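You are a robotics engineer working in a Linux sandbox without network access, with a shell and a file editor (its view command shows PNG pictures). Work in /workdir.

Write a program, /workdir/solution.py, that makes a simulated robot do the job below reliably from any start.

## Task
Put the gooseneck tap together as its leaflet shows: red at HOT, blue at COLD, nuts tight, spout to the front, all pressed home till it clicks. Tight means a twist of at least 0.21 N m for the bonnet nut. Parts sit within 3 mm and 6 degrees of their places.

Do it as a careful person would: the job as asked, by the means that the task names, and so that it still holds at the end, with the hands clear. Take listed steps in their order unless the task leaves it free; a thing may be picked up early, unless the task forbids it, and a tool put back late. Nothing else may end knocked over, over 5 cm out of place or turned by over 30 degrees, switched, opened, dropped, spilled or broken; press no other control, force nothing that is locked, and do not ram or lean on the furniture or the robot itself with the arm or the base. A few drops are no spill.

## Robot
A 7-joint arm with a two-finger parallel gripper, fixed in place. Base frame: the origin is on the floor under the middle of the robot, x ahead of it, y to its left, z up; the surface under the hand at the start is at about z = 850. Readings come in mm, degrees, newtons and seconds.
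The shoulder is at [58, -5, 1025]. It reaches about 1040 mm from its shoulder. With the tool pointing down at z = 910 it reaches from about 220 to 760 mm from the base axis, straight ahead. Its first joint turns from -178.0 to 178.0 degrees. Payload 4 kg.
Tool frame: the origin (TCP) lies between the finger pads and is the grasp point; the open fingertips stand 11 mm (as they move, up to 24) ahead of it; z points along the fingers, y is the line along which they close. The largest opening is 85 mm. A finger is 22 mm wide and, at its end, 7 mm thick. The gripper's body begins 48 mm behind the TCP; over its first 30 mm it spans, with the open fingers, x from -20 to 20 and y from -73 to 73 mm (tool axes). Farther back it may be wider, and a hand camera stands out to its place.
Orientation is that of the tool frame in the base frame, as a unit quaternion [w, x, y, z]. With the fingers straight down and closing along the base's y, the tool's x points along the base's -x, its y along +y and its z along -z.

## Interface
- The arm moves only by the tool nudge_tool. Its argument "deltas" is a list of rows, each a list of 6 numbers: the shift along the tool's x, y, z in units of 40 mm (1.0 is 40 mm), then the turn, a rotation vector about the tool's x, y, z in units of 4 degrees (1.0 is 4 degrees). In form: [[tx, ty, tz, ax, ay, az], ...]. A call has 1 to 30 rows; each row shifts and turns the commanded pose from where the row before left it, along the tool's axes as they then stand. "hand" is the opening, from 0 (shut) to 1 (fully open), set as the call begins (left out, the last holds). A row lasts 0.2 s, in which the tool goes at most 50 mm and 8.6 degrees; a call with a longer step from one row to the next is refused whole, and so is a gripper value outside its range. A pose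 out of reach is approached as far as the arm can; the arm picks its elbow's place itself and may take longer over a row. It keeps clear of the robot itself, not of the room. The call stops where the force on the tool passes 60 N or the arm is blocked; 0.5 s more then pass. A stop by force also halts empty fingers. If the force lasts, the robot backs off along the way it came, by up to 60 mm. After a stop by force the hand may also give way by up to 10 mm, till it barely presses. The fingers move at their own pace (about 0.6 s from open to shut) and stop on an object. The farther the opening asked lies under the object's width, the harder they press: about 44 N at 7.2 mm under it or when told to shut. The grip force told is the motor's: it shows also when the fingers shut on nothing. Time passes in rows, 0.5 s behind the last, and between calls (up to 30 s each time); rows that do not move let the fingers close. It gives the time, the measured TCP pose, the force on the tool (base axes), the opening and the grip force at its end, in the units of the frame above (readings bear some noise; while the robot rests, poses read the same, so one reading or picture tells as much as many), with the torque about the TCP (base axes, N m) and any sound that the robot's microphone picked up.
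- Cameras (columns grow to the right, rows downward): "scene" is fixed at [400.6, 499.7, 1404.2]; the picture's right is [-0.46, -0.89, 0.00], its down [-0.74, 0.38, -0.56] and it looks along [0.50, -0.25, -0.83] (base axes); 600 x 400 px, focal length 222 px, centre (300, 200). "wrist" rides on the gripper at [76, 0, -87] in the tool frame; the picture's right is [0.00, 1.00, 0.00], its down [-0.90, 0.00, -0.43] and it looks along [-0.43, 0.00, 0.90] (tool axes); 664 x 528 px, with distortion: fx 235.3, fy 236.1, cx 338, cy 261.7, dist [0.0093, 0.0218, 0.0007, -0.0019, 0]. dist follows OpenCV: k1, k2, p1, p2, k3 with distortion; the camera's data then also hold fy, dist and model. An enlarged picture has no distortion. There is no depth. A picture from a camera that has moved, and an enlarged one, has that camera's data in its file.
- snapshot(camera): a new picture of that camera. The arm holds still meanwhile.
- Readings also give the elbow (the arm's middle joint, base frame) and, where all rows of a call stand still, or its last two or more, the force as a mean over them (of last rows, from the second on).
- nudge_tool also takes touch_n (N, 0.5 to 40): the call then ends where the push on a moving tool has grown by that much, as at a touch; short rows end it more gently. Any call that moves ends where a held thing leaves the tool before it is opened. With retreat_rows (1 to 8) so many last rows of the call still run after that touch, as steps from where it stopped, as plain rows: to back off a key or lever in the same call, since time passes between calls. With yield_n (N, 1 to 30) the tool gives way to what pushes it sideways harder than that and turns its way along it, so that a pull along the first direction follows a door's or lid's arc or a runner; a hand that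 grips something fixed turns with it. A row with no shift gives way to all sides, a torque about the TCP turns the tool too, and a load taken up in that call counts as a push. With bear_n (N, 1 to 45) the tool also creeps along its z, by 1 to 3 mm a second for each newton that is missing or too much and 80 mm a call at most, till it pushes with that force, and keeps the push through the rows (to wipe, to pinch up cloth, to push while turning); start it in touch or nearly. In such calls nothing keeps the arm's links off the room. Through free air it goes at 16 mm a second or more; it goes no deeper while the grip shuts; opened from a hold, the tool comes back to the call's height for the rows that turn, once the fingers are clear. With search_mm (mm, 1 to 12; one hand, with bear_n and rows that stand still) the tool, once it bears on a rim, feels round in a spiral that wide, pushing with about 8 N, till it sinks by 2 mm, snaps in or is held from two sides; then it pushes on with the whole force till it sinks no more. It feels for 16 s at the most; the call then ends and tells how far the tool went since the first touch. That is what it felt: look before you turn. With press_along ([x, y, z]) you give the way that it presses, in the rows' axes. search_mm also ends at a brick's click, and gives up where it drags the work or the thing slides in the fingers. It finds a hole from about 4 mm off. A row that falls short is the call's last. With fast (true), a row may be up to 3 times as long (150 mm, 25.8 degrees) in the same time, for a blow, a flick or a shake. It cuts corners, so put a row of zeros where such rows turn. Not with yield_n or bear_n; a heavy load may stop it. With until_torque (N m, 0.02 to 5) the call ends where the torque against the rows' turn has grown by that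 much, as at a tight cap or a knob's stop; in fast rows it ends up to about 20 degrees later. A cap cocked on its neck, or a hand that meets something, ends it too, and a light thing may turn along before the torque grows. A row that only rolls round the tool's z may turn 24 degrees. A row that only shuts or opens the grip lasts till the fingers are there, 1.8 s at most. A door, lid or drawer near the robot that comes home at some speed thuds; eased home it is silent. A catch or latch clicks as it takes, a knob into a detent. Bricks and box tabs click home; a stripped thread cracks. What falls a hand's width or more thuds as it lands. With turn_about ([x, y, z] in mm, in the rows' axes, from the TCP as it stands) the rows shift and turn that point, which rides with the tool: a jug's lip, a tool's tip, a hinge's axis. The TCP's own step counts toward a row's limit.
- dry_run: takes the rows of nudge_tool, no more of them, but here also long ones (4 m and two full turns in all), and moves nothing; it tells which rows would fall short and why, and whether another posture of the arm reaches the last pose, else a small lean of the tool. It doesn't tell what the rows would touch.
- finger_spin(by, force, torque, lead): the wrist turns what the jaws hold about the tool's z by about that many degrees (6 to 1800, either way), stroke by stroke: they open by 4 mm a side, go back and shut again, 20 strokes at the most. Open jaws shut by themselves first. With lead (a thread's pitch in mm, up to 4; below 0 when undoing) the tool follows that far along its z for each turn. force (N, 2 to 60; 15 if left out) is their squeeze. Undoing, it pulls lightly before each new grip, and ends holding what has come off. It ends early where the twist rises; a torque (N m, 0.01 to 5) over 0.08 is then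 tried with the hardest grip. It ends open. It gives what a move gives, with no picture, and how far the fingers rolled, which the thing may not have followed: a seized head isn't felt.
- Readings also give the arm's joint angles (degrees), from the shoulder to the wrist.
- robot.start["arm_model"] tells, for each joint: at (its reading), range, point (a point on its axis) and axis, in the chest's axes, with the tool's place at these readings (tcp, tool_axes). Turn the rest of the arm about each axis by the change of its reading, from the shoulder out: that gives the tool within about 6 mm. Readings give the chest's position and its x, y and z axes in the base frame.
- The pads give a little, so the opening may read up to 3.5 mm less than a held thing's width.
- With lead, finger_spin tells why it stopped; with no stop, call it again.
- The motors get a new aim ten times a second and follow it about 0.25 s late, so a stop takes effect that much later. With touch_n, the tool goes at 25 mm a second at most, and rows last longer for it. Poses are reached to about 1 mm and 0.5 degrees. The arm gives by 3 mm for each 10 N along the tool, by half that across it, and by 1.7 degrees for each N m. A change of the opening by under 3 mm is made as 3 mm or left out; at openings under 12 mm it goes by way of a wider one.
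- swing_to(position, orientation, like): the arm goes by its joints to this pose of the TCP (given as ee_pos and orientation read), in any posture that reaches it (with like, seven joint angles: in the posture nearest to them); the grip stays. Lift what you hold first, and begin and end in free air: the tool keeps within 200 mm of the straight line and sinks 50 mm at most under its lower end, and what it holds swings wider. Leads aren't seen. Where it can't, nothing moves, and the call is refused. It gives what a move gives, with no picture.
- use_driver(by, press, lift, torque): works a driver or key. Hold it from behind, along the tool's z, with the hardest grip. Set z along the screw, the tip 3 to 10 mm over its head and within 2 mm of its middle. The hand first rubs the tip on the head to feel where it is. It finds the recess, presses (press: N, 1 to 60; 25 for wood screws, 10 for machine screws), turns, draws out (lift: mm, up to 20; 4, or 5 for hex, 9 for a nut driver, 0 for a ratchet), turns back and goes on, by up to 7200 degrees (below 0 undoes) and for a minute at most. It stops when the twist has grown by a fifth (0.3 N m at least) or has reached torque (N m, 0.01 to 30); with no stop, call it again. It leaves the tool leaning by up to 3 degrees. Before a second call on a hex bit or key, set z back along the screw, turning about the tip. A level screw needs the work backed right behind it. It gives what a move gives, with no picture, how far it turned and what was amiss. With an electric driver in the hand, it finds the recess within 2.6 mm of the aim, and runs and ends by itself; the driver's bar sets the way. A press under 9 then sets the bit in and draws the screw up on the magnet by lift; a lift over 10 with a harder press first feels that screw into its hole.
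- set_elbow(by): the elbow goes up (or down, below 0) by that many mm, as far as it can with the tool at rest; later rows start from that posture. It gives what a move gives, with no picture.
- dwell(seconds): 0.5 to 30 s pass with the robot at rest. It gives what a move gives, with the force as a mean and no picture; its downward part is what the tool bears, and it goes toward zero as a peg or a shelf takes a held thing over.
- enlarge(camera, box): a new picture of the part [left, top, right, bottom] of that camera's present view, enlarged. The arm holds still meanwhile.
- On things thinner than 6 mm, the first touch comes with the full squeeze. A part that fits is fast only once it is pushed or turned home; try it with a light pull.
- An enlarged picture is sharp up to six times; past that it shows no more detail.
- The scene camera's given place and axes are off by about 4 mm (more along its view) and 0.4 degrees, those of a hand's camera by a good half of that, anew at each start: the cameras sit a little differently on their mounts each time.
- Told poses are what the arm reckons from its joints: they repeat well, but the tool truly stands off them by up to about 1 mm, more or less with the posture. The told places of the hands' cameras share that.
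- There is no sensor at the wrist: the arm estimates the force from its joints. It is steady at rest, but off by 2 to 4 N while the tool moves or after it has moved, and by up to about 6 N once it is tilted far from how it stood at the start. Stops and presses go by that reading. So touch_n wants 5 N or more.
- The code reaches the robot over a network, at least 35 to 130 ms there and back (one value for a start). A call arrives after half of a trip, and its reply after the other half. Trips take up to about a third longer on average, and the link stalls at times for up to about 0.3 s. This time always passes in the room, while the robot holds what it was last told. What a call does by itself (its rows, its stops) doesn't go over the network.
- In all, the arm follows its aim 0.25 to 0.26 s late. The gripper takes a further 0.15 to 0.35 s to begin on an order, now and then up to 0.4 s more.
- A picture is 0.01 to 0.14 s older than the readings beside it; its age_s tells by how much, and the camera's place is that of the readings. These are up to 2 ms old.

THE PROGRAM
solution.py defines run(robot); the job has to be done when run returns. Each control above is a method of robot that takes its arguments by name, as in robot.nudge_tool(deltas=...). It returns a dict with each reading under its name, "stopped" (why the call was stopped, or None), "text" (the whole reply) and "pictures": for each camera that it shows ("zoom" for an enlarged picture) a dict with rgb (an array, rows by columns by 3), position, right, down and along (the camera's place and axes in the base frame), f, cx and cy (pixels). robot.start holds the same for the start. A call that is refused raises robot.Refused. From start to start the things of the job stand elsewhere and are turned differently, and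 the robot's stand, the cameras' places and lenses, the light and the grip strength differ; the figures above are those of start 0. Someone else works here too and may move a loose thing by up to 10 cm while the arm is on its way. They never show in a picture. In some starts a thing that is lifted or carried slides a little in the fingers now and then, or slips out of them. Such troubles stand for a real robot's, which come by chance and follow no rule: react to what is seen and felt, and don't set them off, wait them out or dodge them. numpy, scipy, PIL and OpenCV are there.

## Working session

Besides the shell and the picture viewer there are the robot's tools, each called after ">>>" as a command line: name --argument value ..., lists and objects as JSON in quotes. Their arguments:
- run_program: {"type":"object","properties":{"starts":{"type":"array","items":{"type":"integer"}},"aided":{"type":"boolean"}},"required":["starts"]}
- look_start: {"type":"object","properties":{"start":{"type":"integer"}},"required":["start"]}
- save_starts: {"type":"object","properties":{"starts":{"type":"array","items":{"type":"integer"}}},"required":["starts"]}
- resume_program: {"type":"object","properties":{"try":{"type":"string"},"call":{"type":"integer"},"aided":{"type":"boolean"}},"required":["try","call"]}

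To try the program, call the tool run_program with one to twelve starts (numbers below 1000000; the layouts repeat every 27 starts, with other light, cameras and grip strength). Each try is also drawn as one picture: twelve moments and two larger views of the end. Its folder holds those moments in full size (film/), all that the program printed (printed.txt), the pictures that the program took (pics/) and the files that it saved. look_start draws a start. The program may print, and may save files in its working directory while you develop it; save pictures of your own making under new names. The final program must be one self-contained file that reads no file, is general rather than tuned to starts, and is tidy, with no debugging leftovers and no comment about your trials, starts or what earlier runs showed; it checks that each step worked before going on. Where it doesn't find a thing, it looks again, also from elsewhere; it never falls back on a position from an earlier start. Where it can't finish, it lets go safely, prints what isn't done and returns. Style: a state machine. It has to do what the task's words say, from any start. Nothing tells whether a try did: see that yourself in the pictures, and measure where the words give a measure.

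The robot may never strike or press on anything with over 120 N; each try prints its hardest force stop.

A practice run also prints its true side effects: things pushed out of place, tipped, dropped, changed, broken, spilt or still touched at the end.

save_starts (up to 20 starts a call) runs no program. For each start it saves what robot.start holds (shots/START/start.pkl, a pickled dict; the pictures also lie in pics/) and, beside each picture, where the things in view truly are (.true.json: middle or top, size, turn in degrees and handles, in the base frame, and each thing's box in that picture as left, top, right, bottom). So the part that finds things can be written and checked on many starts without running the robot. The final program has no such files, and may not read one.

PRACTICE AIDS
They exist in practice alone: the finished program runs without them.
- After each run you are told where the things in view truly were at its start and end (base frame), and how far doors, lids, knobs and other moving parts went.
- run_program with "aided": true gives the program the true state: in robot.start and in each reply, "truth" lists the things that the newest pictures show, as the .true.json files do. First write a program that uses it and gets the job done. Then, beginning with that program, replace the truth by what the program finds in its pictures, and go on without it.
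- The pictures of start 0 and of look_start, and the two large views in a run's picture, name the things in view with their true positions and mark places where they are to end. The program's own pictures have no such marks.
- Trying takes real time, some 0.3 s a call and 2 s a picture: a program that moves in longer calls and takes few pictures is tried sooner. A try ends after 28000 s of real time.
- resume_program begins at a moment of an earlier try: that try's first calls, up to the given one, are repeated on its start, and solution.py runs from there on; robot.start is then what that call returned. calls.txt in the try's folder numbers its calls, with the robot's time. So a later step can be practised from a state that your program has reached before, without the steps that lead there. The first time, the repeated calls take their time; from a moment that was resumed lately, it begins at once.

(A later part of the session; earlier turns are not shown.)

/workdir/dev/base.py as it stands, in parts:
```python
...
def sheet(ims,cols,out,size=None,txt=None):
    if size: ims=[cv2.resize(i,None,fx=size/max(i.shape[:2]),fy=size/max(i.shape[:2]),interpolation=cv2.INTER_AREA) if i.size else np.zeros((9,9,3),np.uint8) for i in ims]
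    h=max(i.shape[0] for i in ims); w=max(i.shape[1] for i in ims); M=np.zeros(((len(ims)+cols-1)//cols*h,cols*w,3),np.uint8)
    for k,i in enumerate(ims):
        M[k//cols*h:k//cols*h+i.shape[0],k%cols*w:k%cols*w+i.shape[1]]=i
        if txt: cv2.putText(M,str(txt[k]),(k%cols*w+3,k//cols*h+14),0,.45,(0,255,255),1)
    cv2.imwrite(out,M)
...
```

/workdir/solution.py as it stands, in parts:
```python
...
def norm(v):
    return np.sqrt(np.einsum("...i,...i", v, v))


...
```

>>> run_program --starts '[89,90,91,92,93,94,95,96,97,98,99,100]'

```text
start 89: the program ran to its end; ended at 1001 s after 430 calls; force stops 0; side effects: none; picture: runs/035_start89/film.png
truly, at the start (base frame, mm): tap body middle [558.0, 200.0, 885.0], turned -67.0 degrees; hot cartridge middle [390.0, 296.0, 881.0], turned -90.0 degrees; bell cover middle [582.0, 446.0, 877.0], turned -91.0 degrees; cold cartridge middle [361.0, 457.0, 881.0], turned -62.0 degrees; bell cover middle [571.0, 596.0, 877.0], turned -53.0 degrees; drain pull rod middle [469.0, 593.0, 894.0], turned -91.0 degrees; bonnet nut middle [501.0, 459.0, 862.0], turned -56.0 degrees; cross handle middle [589.0, 50.0, 867.0], turned -91.0 degrees; hot button middle [450.0, 51.0, 862.0], turned 107.0 degrees; bonnet nut middle [506.0, 517.0, 862.0], turned -91.0 degrees; cross handle middle [503.0, -90.0, 867.0], turned -46.0 degrees; cold button middle [441.0, 13.0, 862.0], turned -4.0 degrees; gooseneck spout middle [578.0, -44.0, 924.0], turned 0.0 degrees; tap parts tray middle [506.0, 522.0, 864.0], turned -91.0 degrees; gooseneck tap leaflet middle [765.0, 240.0, 983.0], turned -90.0 degrees; tap trim tray middle [500.0, -60.0, 863.0], turned -90.0 degrees
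truly, at the end (base frame, mm): tap body middle [558.0, 200.0, 885.0], turned -67.0 degrees; bell cover middle [538.0, 247.0, 914.0], turned -70.0 degrees; bell cover middle [578.0, 153.0, 914.0], turned -156.0 degrees; drain pull rod middle [578.0, 210.0, 931.0], turned -141.0 degrees; cross handle middle [578.0, 153.0, 952.0], turned 23.0 degrees; hot button middle [538.0, 247.0, 966.0], turned 129.0 degrees; cross handle middle [538.0, 247.0, 952.0], turned -67.0 degrees; cold button middle [578.0, 153.0, 966.0], turned 1.0 degrees; gooseneck spout middle [528.0, 187.0, 962.0], turned -66.0 degrees; gooseneck tap leaflet middle [765.0, 240.0, 983.0], turned -90.0 degrees; tap trim tray middle [500.0, -60.0, 863.0], turned -90.0 degrees
truly, parts that move: uv sanitizer lid turns from 0 (shut) to 105 (open) degrees: -0 at the start, -0 to -0 on the way, -0 at the end; saturday lid of the weekly pill box turns from 0 (shut) to 120 (open) degrees: -0 at the start, -0 to -0 on the way, -0 at the end; friday lid of the weekly pill box turns from 0 (shut) to 120 (open) degrees: -0 at the start, -0 to -0 on the way, -0 at the end
The tap is put together.

start 90: the program ran to its end; ended at 972 s after 423 calls; force stops 0; side effects: none; picture: runs/035_start90/film.png
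truly, at the start (base frame, mm): tap body middle [548.0, -49.0, 885.0], turned 1.0 degrees; hot cartridge middle [470.0, 108.0, 881.0], turned 88.0 degrees; bell cover middle [595.0, 407.0, 877.0], turned 61.0 degrees; cold cartridge middle [410.0, 335.0, 881.0], turned -180.0 degrees; bell cover middle [644.0, 241.0, 877.0], turned 178.0 degrees; drain pull rod middle [522.0, 385.0, 894.0], turned -93.0 degrees; bonnet nut middle [553.0, 238.0, 862.0], turned -93.0 degrees; cross handle middle [530.0, -189.0, 867.0], turned 34.0 degrees; hot button middle [535.0, -340.0, 862.0], turned 104.0 degrees; bonnet nut middle [546.0, 320.0, 862.0], turned 143.0 degrees; cross handle middle [461.0, -307.0, 867.0], turned 24.0 degrees; cold button middle [462.0, -243.0, 862.0], turned 10.0 degrees; gooseneck spout middle [634.0, -243.0, 924.0], turned -3.0 degrees; tap parts tray middle [557.0, 313.0, 864.0], turned -93.0 degrees
truly, at the end (base frame, mm): tap body middle [548.0, -49.0, 885.0], turned 1.0 degrees; bell cover middle [599.0, -49.0, 914.0], turned 10.0 degrees; bell cover middle [497.0, -50.0, 914.0], turned 143.0 degrees; drain pull rod middle [549.0, -27.0, 931.0], turned -144.0 degrees; cross handle middle [599.0, -49.0, 952.0], turned 1.0 degrees; hot button middle [497.0, -50.0, 966.0], turned -147.0 degrees; cross handle middle [497.0, -50.0, 952.0], turned 0.0 degrees; cold button middle [599.0, -49.0, 966.0], turned 151.0 degrees; gooseneck spout middle [549.0, -81.0, 962.0], turned 0.0 degrees; gooseneck tap leaflet middle [815.0, 40.0, 983.0], turned -90.0 degrees; tap trim tray middle [555.0, -255.0, 863.0], turned -93.0 degrees; tap parts tray middle [557.0, 313.0, 864.0], turned -93.0 degrees
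truly, parts that move: saturday lid of the weekly pill box turns from 0 (shut) to 120 (open) degrees: -0 at the start, -0 to -0 on the way, -0 at the end; friday lid of the weekly pill box turns from 0 (shut) to 120 (open) degrees: -0 at the start, -0 to -0 on the way, -0 at the end
The tap is put together.

start 91: the program ran to its end; ended at 965 s after 424 calls; force stops 0; side effects: none; picture: runs/035_start91/film.png
truly, at the start (base frame, mm): tap body middle [654.0, 146.0, 885.0], turned -57.0 degrees; hot cartridge middle [519.0, 106.0, 881.0], turned 165.0 degrees; bell cover middle [660.0, 357.0, 877.0], turned -167.0 degrees; cold cartridge middle [517.0, 323.0, 886.0], turned 134.0 degrees; bell cover middle [695.0, 430.0, 877.0], turned -144.0 degrees; drain pull rod middle [562.0, 512.0, 894.0], turned -87.0 degrees; bonnet nut middle [591.0, 345.0, 862.0], turned -161.0 degrees; cross handle middle [591.0, -249.0, 867.0], turned 151.0 degrees; hot button middle [590.0, -78.0, 862.0], turned -158.0 degrees; bonnet nut middle [604.0, 439.0, 862.0], turned -87.0 degrees; cross handle middle [514.0, -197.0, 867.0], turned -87.0 degrees; cold button middle [609.0, -166.0, 862.0], turned -16.0 degrees; gooseneck spout middle [677.0, -152.0, 924.0], turned -12.0 degrees; tap parts tray middle [604.0, 444.0, 864.0], turned -87.0 degrees
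truly, at the end (base frame, mm): tap body middle [654.0, 146.0, 885.0], turned -57.0 degrees; bell cover middle [626.0, 189.0, 914.0], turned -134.0 degrees; bell cover middle [682.0, 103.0, 914.0], turned 85.0 degrees; drain pull rod middle [673.0, 157.0, 931.0], turned -130.0 degrees; cross handle middle [682.0, 103.0, 952.0], turned -57.0 degrees; hot button middle [626.0, 189.0, 966.0], turned -125.0 degrees; cross handle middle [626.0, 189.0, 952.0], turned -147.0 degrees; cold button middle [682.0, 103.0, 966.0], turned 35.0 degrees; gooseneck spout middle [627.0, 128.0, 962.0], turned -57.0 degrees; gooseneck tap leaflet middle [865.0, 140.0, 983.0], turned -90.0 degrees; tap trim tray middle [598.0, -151.0, 863.0], turned -102.0 degrees
truly, parts that move: saturday lid of the weekly pill box turns from 0 (shut) to 120 (open) degrees: -0 at the start, -0 to -0 on the way, -0 at the end; friday lid of the weekly pill box turns from 0 (shut) to 120 (open) degrees: -0 at the start, -0 to -0 on the way, -0 at the end
The tap is put together.

start 92: the program ran to its end; ended at 922 s after 375 calls; force stops 0; side effects: none; picture: runs/035_start92/film.png
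truly, at the start (base frame, mm): tap body middle [529.0, 3.0, 885.0], turned -5.0 degrees; hot cartridge middle [437.0, 270.0, 886.0], turned 75.0 degrees; bell cover middle [460.0, 395.0, 877.0], turned 108.0 degrees; cold cartridge middle [490.0, 236.0, 886.0], turned 41.0 degrees; bell cover middle [601.0, 434.0, 877.0], turned 115.0 degrees; drain pull rod middle [512.0, 421.0, 894.0], turned -91.0 degrees; bonnet nut middle [549.0, 275.0, 862.0], turned -91.0 degrees; cross handle middle [555.0, -317.0, 867.0], turned -117.0 degrees; hot button middle [545.0, -204.0, 862.0], turned -66.0 degrees; bonnet nut middle [549.0, 366.0, 862.0], turned 8.0 degrees; cross handle middle [469.0, -228.0, 867.0], turned -53.0 degrees; cold button middle [615.0, -352.0, 862.0], turned 82.0 degrees; gooseneck spout middle [634.0, -260.0, 924.0], turned -8.0 degrees; tap parts tray middle [551.0, 350.0, 864.0], turned -91.0 degrees
truly, at the end (base frame, mm): tap body middle [529.0, 3.0, 885.0], turned -5.0 degrees; bell cover middle [478.0, 8.0, 914.0], turned 49.0 degrees; bell cover middle [580.0, -1.0, 914.0], turned 71.0 degrees; drain pull rod middle [531.0, 24.0, 931.0], turned -130.0 degrees; cross handle middle [580.0, -1.0, 952.0], turned -95.0 degrees; hot button middle [478.0, 8.0, 966.0], turned 0.0 degrees; cross handle middle [478.0, 8.0, 952.0], turned 84.0 degrees; cold button middle [580.0, -1.0, 966.0], turned 130.0 degrees; gooseneck spout middle [526.0, -29.0, 962.0], turned -5.0 degrees; gooseneck tap leaflet middle [815.0, 40.0, 983.0], turned -90.0 degrees; tap parts tray middle [551.0, 350.0, 864.0], turned -91.0 degrees
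truly, parts that move: friday lid of the weekly pill box turns from 0 (shut) to 120 (open) degrees: -0 at the start, -0 to -0 on the way, -0 at the end; thursday lid of the weekly pill box turns from 0 (shut) to 120 (open) degrees: -0 at the start, -0 to -0 on the way, -0 at the end; saturday lid of the weekly pill box turns from 0 (shut) to 120 (open) degrees: -0 at the start, -0 to -0 on the way, -0 at the end
The tap is put together.

start 93: the program ran to its end; ended at 999 s after 399 calls; force stops 0; side effects: none; picture: runs/035_start93/film.png
truly, at the start (base frame, mm): tap body middle [550.0, 78.0, 885.0], turned 61.0 degrees; hot cartridge middle [389.0, 41.0, 881.0], turned -80.0 degrees; bell cover middle [591.0, 287.0, 877.0], turned 23.0 degrees; cold cartridge middle [394.0, 268.0, 886.0], turned -169.0 degrees; bell cover middle [579.0, 388.0, 877.0], turned -152.0 degrees; drain pull rod middle [459.0, 417.0, 894.0], turned -92.0 degrees; bonnet nut middle [494.0, 283.0, 862.0], turned -132.0 degrees; cross handle middle [414.0, -278.0, 867.0], turned 15.0 degrees; hot button middle [496.0, -175.0, 862.0], turned -62.0 degrees; bonnet nut middle [488.0, 353.0, 862.0], turned -138.0 degrees; cross handle middle [486.0, -399.0, 867.0], turned 160.0 degrees; cold button middle [393.0, -388.0, 862.0], turned -143.0 degrees; gooseneck spout middle [584.0, -276.0, 924.0], turned 0.0 degrees; tap parts tray middle [495.0, 345.0, 864.0], turned -92.0 degrees
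truly, at the end (base frame, mm): tap body middle [550.0, 78.0, 885.0], turned 61.0 degrees; bell cover middle [526.0, 33.0, 914.0], turned -24.0 degrees; bell cover middle [575.0, 123.0, 914.0], turned -163.0 degrees; drain pull rod middle [530.0, 88.0, 931.0], turned -137.0 degrees; cross handle middle [525.0, 33.0, 952.0], turned 61.0 degrees; hot button middle [525.0, 33.0, 966.0], turned 6.0 degrees; cross handle middle [575.0, 123.0, 952.0], turned -119.0 degrees; cold button middle [575.0, 123.0, 966.0], turned -118.0 degrees; gooseneck spout middle [578.0, 63.0, 962.0], turned 62.0 degrees; gooseneck tap leaflet middle [765.0, 40.0, 983.0], turned -90.0 degrees; tap parts tray middle [495.0, 345.0, 864.0], turned -92.0 degrees
truly, parts that move: saturday lid of the weekly pill box turns from 0 (shut) to 120 (open) degrees: -0 at the start, -0 to -0 on the way, -0 at the end; friday lid of the weekly pill box turns from 0 (shut) to 120 (open) degrees: -0 at the start, -0 to -0 on the way, -0 at the end
The tap is put together.

start 94: the program ran to its end; ended at 922 s after 387 calls; force stops 0; side effects: none; picture: runs/035_start94/film.png
truly, at the start (base frame, mm): tap body middle [507.0, 109.0, 885.0], turned -101.0 degrees; hot cartridge middle [338.0, 63.0, 881.0], turned -142.0 degrees; bell cover middle [533.0, 321.0, 877.0], turned -89.0 degrees; cold cartridge middle [317.0, 127.0, 881.0], turned -107.0 degrees; bell cover middle [519.0, 453.0, 877.0], turned -176.0 degrees; drain pull rod middle [413.0, 463.0, 894.0], turned -89.0 degrees; bonnet nut middle [465.0, 316.0, 862.0], turned -73.0 degrees; cross handle middle [399.0, -282.0, 867.0], turned -18.0 degrees; hot button middle [448.0, -209.0, 862.0], turned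 -58.0 degrees; bonnet nut middle [454.0, 389.0, 862.0], turned -89.0 degrees; cross handle middle [355.0, -163.0, 867.0], turned -2.0 degrees; cold button middle [488.0, -279.0, 862.0], turned -148.0 degrees; gooseneck spout middle [533.0, -177.0, 924.0], turned 0.0 degrees; tap parts tray middle [454.0, 394.0, 864.0], turned -89.0 degrees
truly, at the end (base frame, mm): tap body middle [507.0, 109.0, 885.0], turned -101.0 degrees; bell cover middle [517.0, 159.0, 914.0], turned -63.0 degrees; bell cover middle [497.0, 59.0, 914.0], turned -169.0 degrees; drain pull rod middle [529.0, 105.0, 931.0], turned -136.0 degrees; cross handle middle [497.0, 59.0, 952.0], turned -11.0 degrees; hot button middle [516.0, 159.0, 966.0], turned -68.0 degrees; cross handle middle [516.0, 159.0, 952.0], turned 80.0 degrees; cold button middle [497.0, 59.0, 966.0], turned -123.0 degrees; gooseneck spout middle [475.0, 115.0, 962.0], turned -101.0 degrees; gooseneck tap leaflet middle [715.0, 90.0, 983.0], turned -90.0 degrees; tap parts tray middle [454.0, 394.0, 864.0], turned -89.0 degrees; nail lamp middle [900.0, 85.0, 903.0], turned -90.0 degrees
truly, parts that move: saturday lid of the weekly pill box turns from 0 (shut) to 120 (open) degrees: -0 at the start, -0 to -0 on the way, -0 at the end; friday lid of the weekly pill box turns from 0 (shut) to 120 (open) degrees: -0 at the start, -0 to -0 on the way, -0 at the end
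The tap is put together.

start 95: the program ran to its end; ended at 986 s after 436 calls; force stops 0; side effects: none; picture: runs/035_start95/film.png
truly, at the start (base frame, mm): tap body middle [508.0, 143.0, 885.0], turned 81.0 degrees; hot cartridge middle [385.0, 157.0, 881.0], turned -48.0 degrees; bell cover middle [592.0, 396.0, 877.0], turned 175.0 degrees; cold cartridge middle [396.0, 226.0, 881.0], turned 82.0 degrees; bell cover middle [562.0, 462.0, 877.0], turned 102.0 degrees; drain pull rod middle [463.0, 509.0, 894.0], turned -89.0 degrees; bonnet nut middle [504.0, 364.0, 862.0], turned -89.0 degrees; cross handle middle [526.0, -20.0, 863.0], turned -169.0 degrees; hot button middle [598.0, -10.0, 859.0], turned -2.0 degrees; bonnet nut middle [504.0, 409.0, 862.0], turned -90.0 degrees; cross handle middle [439.0, -55.0, 867.0], turned -40.0 degrees; cold button middle [545.0, -219.0, 862.0], turned -6.0 degrees; gooseneck spout middle [578.0, -144.0, 924.0], turned 0.0 degrees; tap trim tray middle [500.0, -160.0, 863.0], turned -90.0 degrees
truly, at the end (base frame, mm): tap body middle [508.0, 143.0, 885.0], turned 81.0 degrees; bell cover middle [500.0, 92.0, 914.0], turned 130.0 degrees; bell cover middle [516.0, 193.0, 914.0], turned 93.0 degrees; drain pull rod middle [490.0, 146.0, 931.0], turned -118.0 degrees; cross handle middle [517.0, 193.0, 952.0], turned -99.0 degrees; hot button middle [500.0, 93.0, 966.0], turned -162.0 degrees; cross handle middle [500.0, 93.0, 952.0], turned -10.0 degrees; cold button middle [516.0, 193.0, 966.0], turned 75.0 degrees; gooseneck spout middle [540.0, 138.0, 962.0], turned 81.0 degrees; gooseneck tap leaflet middle [759.0, 183.0, 983.0], turned -91.0 degrees; tap trim tray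 middle [500.0, -160.0, 863.0], turned -90.0 degrees
truly, parts that move: uv sanitizer start button slides from 0 (shut) to 3 (open) mm: -0 at the start, -0 to -0 on the way, -0 at the end
The tap is put together.

start 96: the program ran to its end; ended at 922 s after 390 calls; force stops 0; side effects: none; picture: runs/035_start96/film.png
truly, at the start (base frame, mm): tap body middle [480.0, 162.0, 885.0], turned 17.0 degrees; hot cartridge middle [444.0, 272.0, 881.0], turned -15.0 degrees; bell cover middle [562.0, 353.0, 877.0], turned -166.0 degrees; cold cartridge middle [389.0, 435.0, 886.0], turned 96.0 degrees; bell cover middle [415.0, 541.0, 877.0], turned 59.0 degrees; drain pull rod middle [469.0, 524.0, 894.0], turned -96.0 degrees; bonnet nut middle [486.0, 387.0, 862.0], turned 147.0 degrees; cross handle middle [558.0, -83.0, 867.0], turned 131.0 degrees; hot button middle [400.0, -22.0, 857.0], turned -47.0 degrees; bonnet nut middle [499.0, 445.0, 862.0], turned -96.0 degrees; cross handle middle [494.0, -237.0, 867.0], turned -96.0 degrees; cold button middle [447.0, -58.0, 866.0], turned 124.0 degrees; gooseneck spout middle [577.0, -186.0, 924.0], turned -6.0 degrees; tap parts tray middle [500.0, 450.0, 864.0], turned -96.0 degrees; gooseneck tap leaflet middle [760.0, 159.0, 983.0], turned -90.0 degrees
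truly, at the end (base frame, mm): tap body middle [479.0, 162.0, 885.0], turned 16.0 degrees; bell cover middle [430.0, 147.0, 914.0], turned 173.0 degrees; bell cover middle [529.0, 176.0, 914.0], turned 22.0 degrees; drain pull rod middle [473.0, 181.0, 931.0], turned -127.0 degrees; cross handle middle [528.0, 176.0, 952.0], turned -164.0 degrees; hot button middle [430.0, 147.0, 966.0], turned -85.0 degrees; cross handle middle [430.0, 147.0, 952.0], turned -74.0 degrees; cold button middle [528.0, 176.0, 966.0], turned 177.0 degrees; gooseneck spout middle [488.0, 131.0, 962.0], turned 16.0 degrees; tap parts tray middle [500.0, 450.0, 864.0], turned -96.0 degrees; gooseneck tap leaflet middle [760.0, 159.0, 983.0], turned -90.0 degrees
truly, parts that move: saturday lid of the weekly pill box turns from 0 (shut) to 120 (open) degrees: -0 at the start, -0 to -0 on the way, -0 at the end; friday lid of the weekly pill box turns from 0 (shut) to 120 (open) degrees: -0 at the start, -0 to -0 on the way, -0 at the end
The tap is put together.

start 97: the program ran to its end; ended at 915 s after 388 calls; force stops 0; side effects: none; picture: runs/035_start97/film.png
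truly, at the start (base frame, mm): tap body middle [567.0, 64.0, 885.0], turned 102.0 degrees; hot cartridge middle [406.0, 193.0, 881.0], turned 60.0 degrees; bell cover middle [578.0, 315.0, 877.0], turned -90.0 degrees; cold cartridge middle [393.0, 352.0, 886.0], turned 112.0 degrees; bell cover middle [512.0, 458.0, 877.0], turned 30.0 degrees; drain pull rod middle [461.0, 460.0, 894.0], turned -90.0 degrees; bonnet nut middle [495.0, 326.0, 862.0], turned 134.0 degrees; cross handle middle [428.0, -165.0, 867.0], turned -33.0 degrees; hot button middle [616.0, -164.0, 862.0], turned -170.0 degrees; bonnet nut middle [500.0, 385.0, 862.0], turned -90.0 degrees; cross handle middle [475.0, -299.0, 867.0], turned -21.0 degrees; cold button middle [585.0, -273.0, 862.0], turned 54.0 degrees; gooseneck spout middle [578.0, -194.0, 924.0], turned 0.0 degrees; tap parts tray middle [500.0, 390.0, 864.0], turned -90.0 degrees
truly, at the end (base frame, mm): tap body middle [567.0, 64.0, 885.0], turned 102.0 degrees; bell cover middle [579.0, 15.0, 914.0], turned -114.0 degrees; bell cover middle [556.0, 114.0, 914.0], turned -13.0 degrees; drain pull rod middle [548.0, 60.0, 931.0], turned -131.0 degrees; cross handle middle [578.0, 14.0, 952.0], turned -77.0 degrees; hot button middle [578.0, 14.0, 966.0], turned 166.0 degrees; cross handle middle [556.0, 114.0, 952.0], turned 12.0 degrees; cold button middle [556.0, 114.0, 966.0], turned 103.0 degrees; gooseneck spout middle [598.0, 71.0, 962.0], turned 103.0 degrees; gooseneck tap leaflet middle [765.0, 90.0, 983.0], turned -90.0 degrees; tap parts tray middle [500.0, 390.0, 864.0], turned -90.0 degrees
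truly, parts that move: saturday lid of the weekly pill box turns from 0 (shut) to 120 (open) degrees: -0 at the start, -0 to -0 on the way, -0 at the end; friday lid of the weekly pill box turns from 0 (shut) to 120 (open) degrees: -0 at the start, -0 to -0 on the way, -0 at the end
The tap is put together.

start 98: the program ran to its end; ended at 967 s after 419 calls; force stops 0; side effects: none; picture: runs/035_start98/film.png
truly, at the start (base frame, mm): tap body middle [460.0, 36.0, 885.0], turned -163.0 degrees; hot cartridge middle [336.0, 183.0, 881.0], turned 155.0 degrees; bell cover middle [522.0, 448.0, 877.0], turned 45.0 degrees; cold cartridge middle [385.0, 146.0, 881.0], turned -63.0 degrees; bell cover middle [375.0, 439.0, 877.0], turned 36.0 degrees; drain pull rod middle [434.0, 423.0, 894.0], turned -94.0 degrees; bonnet nut middle [468.0, 294.0, 862.0], turned 29.0 degrees; cross handle middle [456.0, -355.0, 867.0], turned 33.0 degrees; hot button middle [326.0, -175.0, 866.0], turned 137.0 degrees; bonnet nut middle [460.0, 379.0, 862.0], turned 92.0 degrees; cross handle middle [401.0, -258.0, 867.0], turned -96.0 degrees; cold button middle [525.0, -141.0, 862.0], turned -112.0 degrees; gooseneck spout middle [528.0, -244.0, 924.0], turned 0.0 degrees; tap parts tray middle [468.0, 350.0, 864.0], turned -94.0 degrees
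truly, at the end (base frame, mm): tap body middle [459.0, 37.0, 885.0], turned -164.0 degrees; bell cover middle [410.0, 23.0, 914.0], turned 6.0 degrees; bell cover middle [508.0, 51.0, 914.0], turned 21.0 degrees; drain pull rod middle [464.0, 16.0, 931.0], turned -148.0 degrees; cross handle middle [410.0, 23.0, 952.0], turned 15.0 degrees; hot button middle [508.0, 50.0, 966.0], turned 173.0 degrees; cross handle middle [508.0, 50.0, 952.0], turned 16.0 degrees; cold button middle [410.0, 23.0, 966.0], turned -97.0 degrees; gooseneck spout middle [451.0, 68.0, 962.0], turned -164.0 degrees; gooseneck tap leaflet middle [715.0, 40.0, 983.0], turned -90.0 degrees; tap trim tray middle [450.0, -260.0, 863.0], turned -90.0 degrees
truly, parts that move: saturday lid of the weekly pill box turns from 0 (shut) to 120 (open) degrees: -0 at the start, -0 to -0 on the way, -0 at the end; friday lid of the weekly pill box turns from 0 (shut) to 120 (open) degrees: -0 at the start, -0 to -0 on the way, -0 at the end
The tap is put together.

start 99: the program ran to its end; ended at 1100 s after 480 calls; force stops 0; side effects: none; picture: runs/035_start99/film.png
truly, at the start (base frame, mm): tap body middle [525.0, 102.0, 885.0], turned 6.0 degrees; hot cartridge middle [497.0, 400.0, 886.0], turned 145.0 degrees; bell cover middle [648.0, 287.0, 877.0], turned -49.0 degrees; cold cartridge middle [406.0, 384.0, 881.0], turned -11.0 degrees; bell cover middle [612.0, 477.0, 877.0], turned -80.0 degrees; drain pull rod middle [511.0, 460.0, 894.0], turned -90.0 degrees; bonnet nut middle [550.0, 315.0, 862.0], turned -90.0 degrees; cross handle middle [476.0, -129.0, 867.0], turned -88.0 degrees; bonnet nut middle [550.0, 385.0, 862.0], turned -90.0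 degrees; cross handle middle [511.0, -250.0, 867.0], turned -85.0 degrees; cold button middle [469.0, -38.0, 857.0], turned 72.0 degrees; gooseneck spout middle [629.0, -182.0, 924.0], turned 2.0 degrees; tap trim tray middle [551.0, -201.0, 863.0], turned -88.0 degrees; gooseneck tap leaflet middle [815.0, 90.0, 983.0], turned -90.0 degrees
truly, at the end (base frame, mm): tap body middle [526.0, 102.0, 885.0], turned 6.0 degrees; bell cover middle [475.0, 96.0, 914.0], turned -58.0 degrees; bell cover middle [576.0, 108.0, 914.0], turned -108.0 degrees; drain pull rod middle [525.0, 123.0, 931.0], turned -119.0 degrees; cross handle middle [475.0, 97.0, 952.0], turned -84.0 degrees; hot button middle [475.0, 97.0, 966.0], turned -159.0 degrees; cross handle middle [576.0, 108.0, 952.0], turned -84.0 degrees; cold button middle [576.0, 108.0, 966.0], turned 72.0 degrees; gooseneck spout middle [529.0, 70.0, 962.0], turned 7.0 degrees; tap parts tray middle [550.0, 390.0, 864.0], turned -90.0 degrees; gooseneck tap leaflet middle [815.0, 90.0, 983.0], turned -90.0 degrees
truly, parts that move: saturday lid of the weekly pill box turns from 0 (shut) to 120 (open) degrees: -0 at the start, -0 to -0 on the way, -0 at the end; friday lid of the weekly pill box turns from 0 (shut) to 120 (open) degrees: -0 at the start, -0 to -0 on the way, -0 at the end; thursday lid of the weekly pill box turns from 0 (shut) to 120 (open) degrees: -0 at the start, -0 to -0 on the way, -0 at the end; uv sanitizer start button slides from 0 (shut) to 3 (open) mm: -0 at the start, -0 to -0 on the way, -0 at the end
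The tap is put together.

start 100: the program ran to its end; ended at 943 s after 390 calls; force stops 0; side effects: none; picture: runs/035_start100/film.png
truly, at the start (base frame, mm): tap body middle [630.0, 64.0, 885.0], turned -85.0 degrees; hot cartridge middle [546.0, 234.0, 881.0], turned -134.0 degrees; bell cover middle [604.0, 459.0, 877.0], turned 91.0 degrees; cold cartridge middle [542.0, 184.0, 881.0], turned -97.0 degrees; bell cover middle [695.0, 343.0, 877.0], turned 1.0 degrees; bonnet nut middle [586.0, 303.0, 862.0], turned -101.0 degrees; cross handle middle [492.0, -118.0, 867.0], turned -28.0 degrees; hot button middle [632.0, -272.0, 862.0], turned 77.0 degrees; bonnet nut middle [603.0, 357.0, 862.0], turned 23.0 degrees; cross handle middle [571.0, -291.0, 867.0], turned 179.0 degrees; cold button middle [571.0, -106.0, 862.0], turned -22.0 degrees; gooseneck spout middle [680.0, -181.0, 924.0], turned 5.0 degrees; tap parts tray middle [600.0, 390.0, 864.0], turned -90.0 degrees
truly, at the end (base frame, mm): tap body middle [630.0, 64.0, 885.0], turned -85.0 degrees; bell cover middle [625.0, 115.0, 914.0], turned 29.0 degrees; bell cover middle [635.0, 13.0, 914.0], turned -66.0 degrees; drain pull rod middle [650.0, 66.0, 931.0], turned -119.0 degrees; cross handle middle [625.0, 115.0, 952.0], turned 6.0 degrees; hot button middle [625.0, 115.0, 966.0], turned 154.0 degrees; cross handle middle [635.0, 14.0, 952.0], turned 95.0 degrees; cold button middle [635.0, 14.0, 966.0], turned 20.0 degrees; gooseneck spout middle [598.0, 62.0, 962.0], turned -85.0 degrees; gooseneck tap leaflet middle [865.0, 90.0, 983.0], turned -90.0 degrees; tap parts tray middle [600.0, 390.0, 864.0], turned -90.0 degrees; tap trim tray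 middle [604.0, -203.0, 863.0], turned -85.0 degrees
truly, parts that move: saturday lid of the weekly pill box turns from 0 (shut) to 120 (open) degrees: -0 at the start, -0 to -0 on the way, -0 at the end; friday lid of the weekly pill box turns from 0 (shut) to 120 (open) degrees: -0 at the start, -0 to -0 on the way, -0 at the end; uv sanitizer start button slides from 0 (shut) to 3 (open) mm: -0 at the start, -0 to -0 on the way, -0 at the end
The tap is put together.
```

```bash
cd /workdir; cmp solution.py runs/035_start100/solution.py && cmp solution.py dev/final_035.py && echo "same file"; grep -cE "note\(|#dev|open\(|pickle|truth" solution.py; cat runs/035_start*/printed.txt | sort | uniq -c
python3 - <<'EOF'
import numpy as np
# start: body x,y,yaw | hot button | cold button | spout yaw | rod | bells   (true end states of run 035)
D={89:(558,200,-67,(538,247),(578,153),-66,(578,210),(538,247),(578,153)),
90:(548,-49,1,(497,-50),(599,-49),0,(549,-27),(497,-50),(599,-49)),
91:(654,146,-57,(626,189),(682,103),-57,(673,157),(626,189),(682,103)),
92:(529,3,-5,(478,8),(580,-1),-5,(531,24),(478,8),(580,-1)),
93:(550,78,61,(525,33),(575,123),62,(530,88),(526,33),(575,123)),
94:(507,109,-101,(516,159),(497,59),-101,(529,105),(517,159),(497,59)),
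95:(508,143,81,(500,93),(516,193),81,(490,146),(500,92),(516,193)),
96:(479,162,16,(430,147),(528,176),16,(473,181),(430,147),(529,176)),
97:(567,64,102,(578,14),(556,114),103,(548,60),(579,15),(556,114)),
98:(459,37,-164,(508,50),(410,23),-164,(464,16),(508,51),(410,23)),
99:(526,102,6,(475,97),(576,108),7,(525,123),(475,96),(576,108)),
100:(630,64,-85,(625,115),(635,14),-85,(650,66),(625,115),(635,13))}
for s,(x,y,a,h,c,sp,rod,bh,bc) in D.items():
    r=np.radians(a); R=np.array([[np.cos(r),-np.sin(r)],[np.sin(r),np.cos(r)]]); e=lambda p,q: round(float(np.linalg.norm(np.array(p)-(x,y)-R@q)),1)
    print(s,'hot',e(h,(-51,0)),'cold',e(c,(51,0)),'bells',e(bh,(-51,0)),e(bc,(51,0)),'rod',e(rod,(0,20.5)),'spout turn',sp-a)
EOF
```

```text
same file
0
     12 The tap is put together.
89 hot 0.1 cold 0.1 bells 0.1 0.1 rod 2.3 spout turn 1
90 hot 0.1 cold 0.9 bells 0.1 0.9 rod 2.0 spout turn -1
91 hot 0.3 cold 0.3 bells 0.3 0.3 rod 1.8 spout turn 0
92 hot 0.6 cold 0.5 bells 0.6 0.5 rod 0.6 spout turn 0
93 hot 0.5 cold 0.5 bells 0.8 0.5 rod 2.1 spout turn 1
94 hot 0.7 cold 0.3 bells 0.3 0.3 rod 1.9 spout turn 0
95 hot 0.4 cold 0.4 bells 0.6 0.4 rod 2.3 spout turn 0
96 hot 0.9 cold 0.1 bells 0.9 1.0 rod 0.8 spout turn 0
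97 hot 0.4 cold 0.4 bells 1.7 0.4 rod 1.1 spout turn 1
98 hot 1.1 cold 0.1 bells 0.1 0.1 rod 1.4 spout turn 0
99 hot 0.4 cold 1.0 bells 0.7 1.0 rod 1.3 spout turn 1
100 hot 0.6 cold 1.0 bells 0.6 0.6 rod 0.5 spout turn 0
```

```bash
cd /workdir/dev; python - <<'EOF'
from base import *
S=range(89,101)
sheet([cv2.imread(sorted(glob.glob(f'/workdir/runs/035_start{s}/pics/*_zoom.png'))[-1]) for s in S],4,'m1.png',360,list(S))
EOF
```

```text
(no output)
```

View /workdir/dev/m1.png

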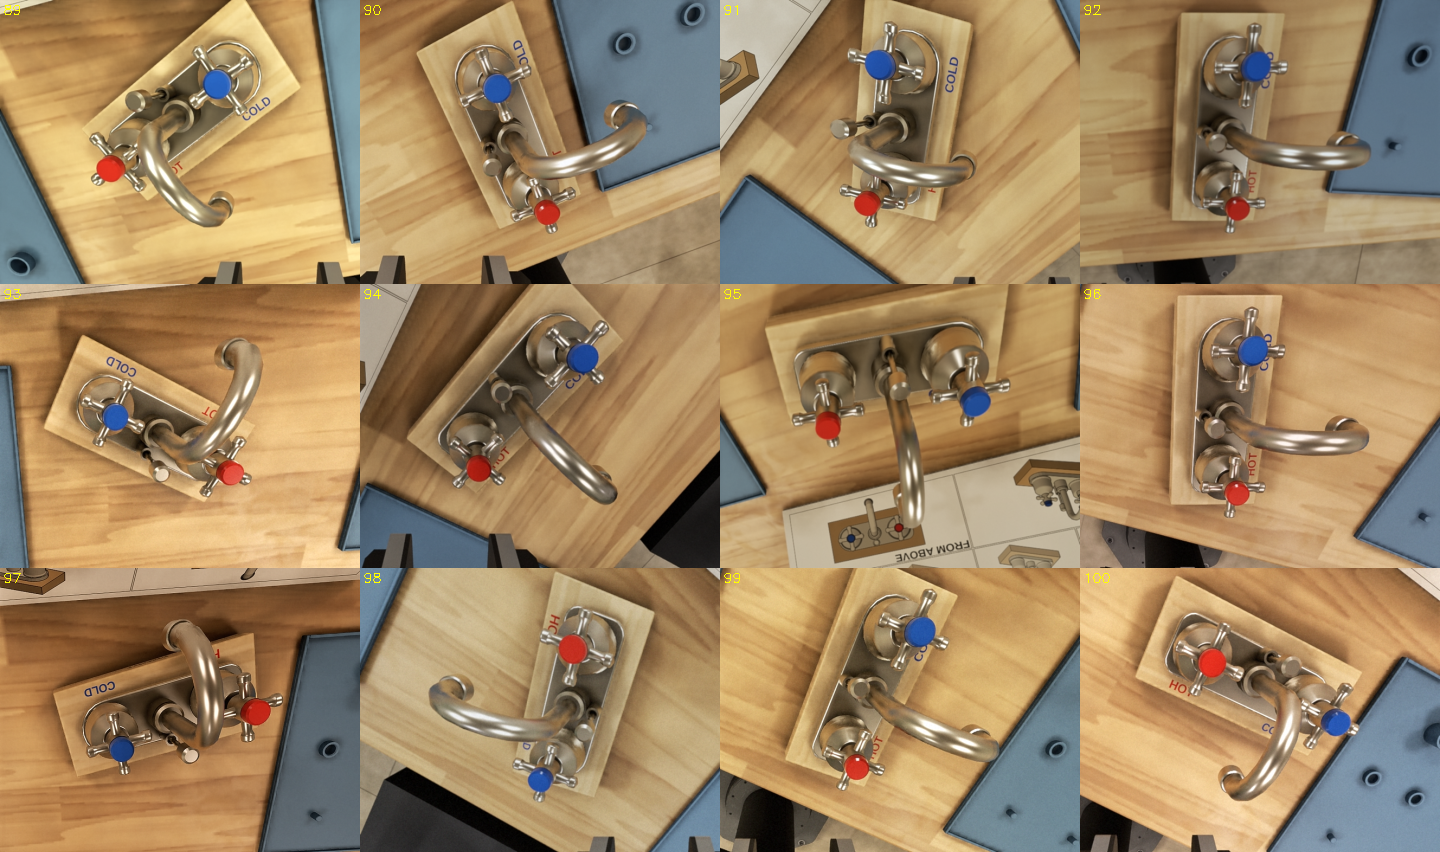

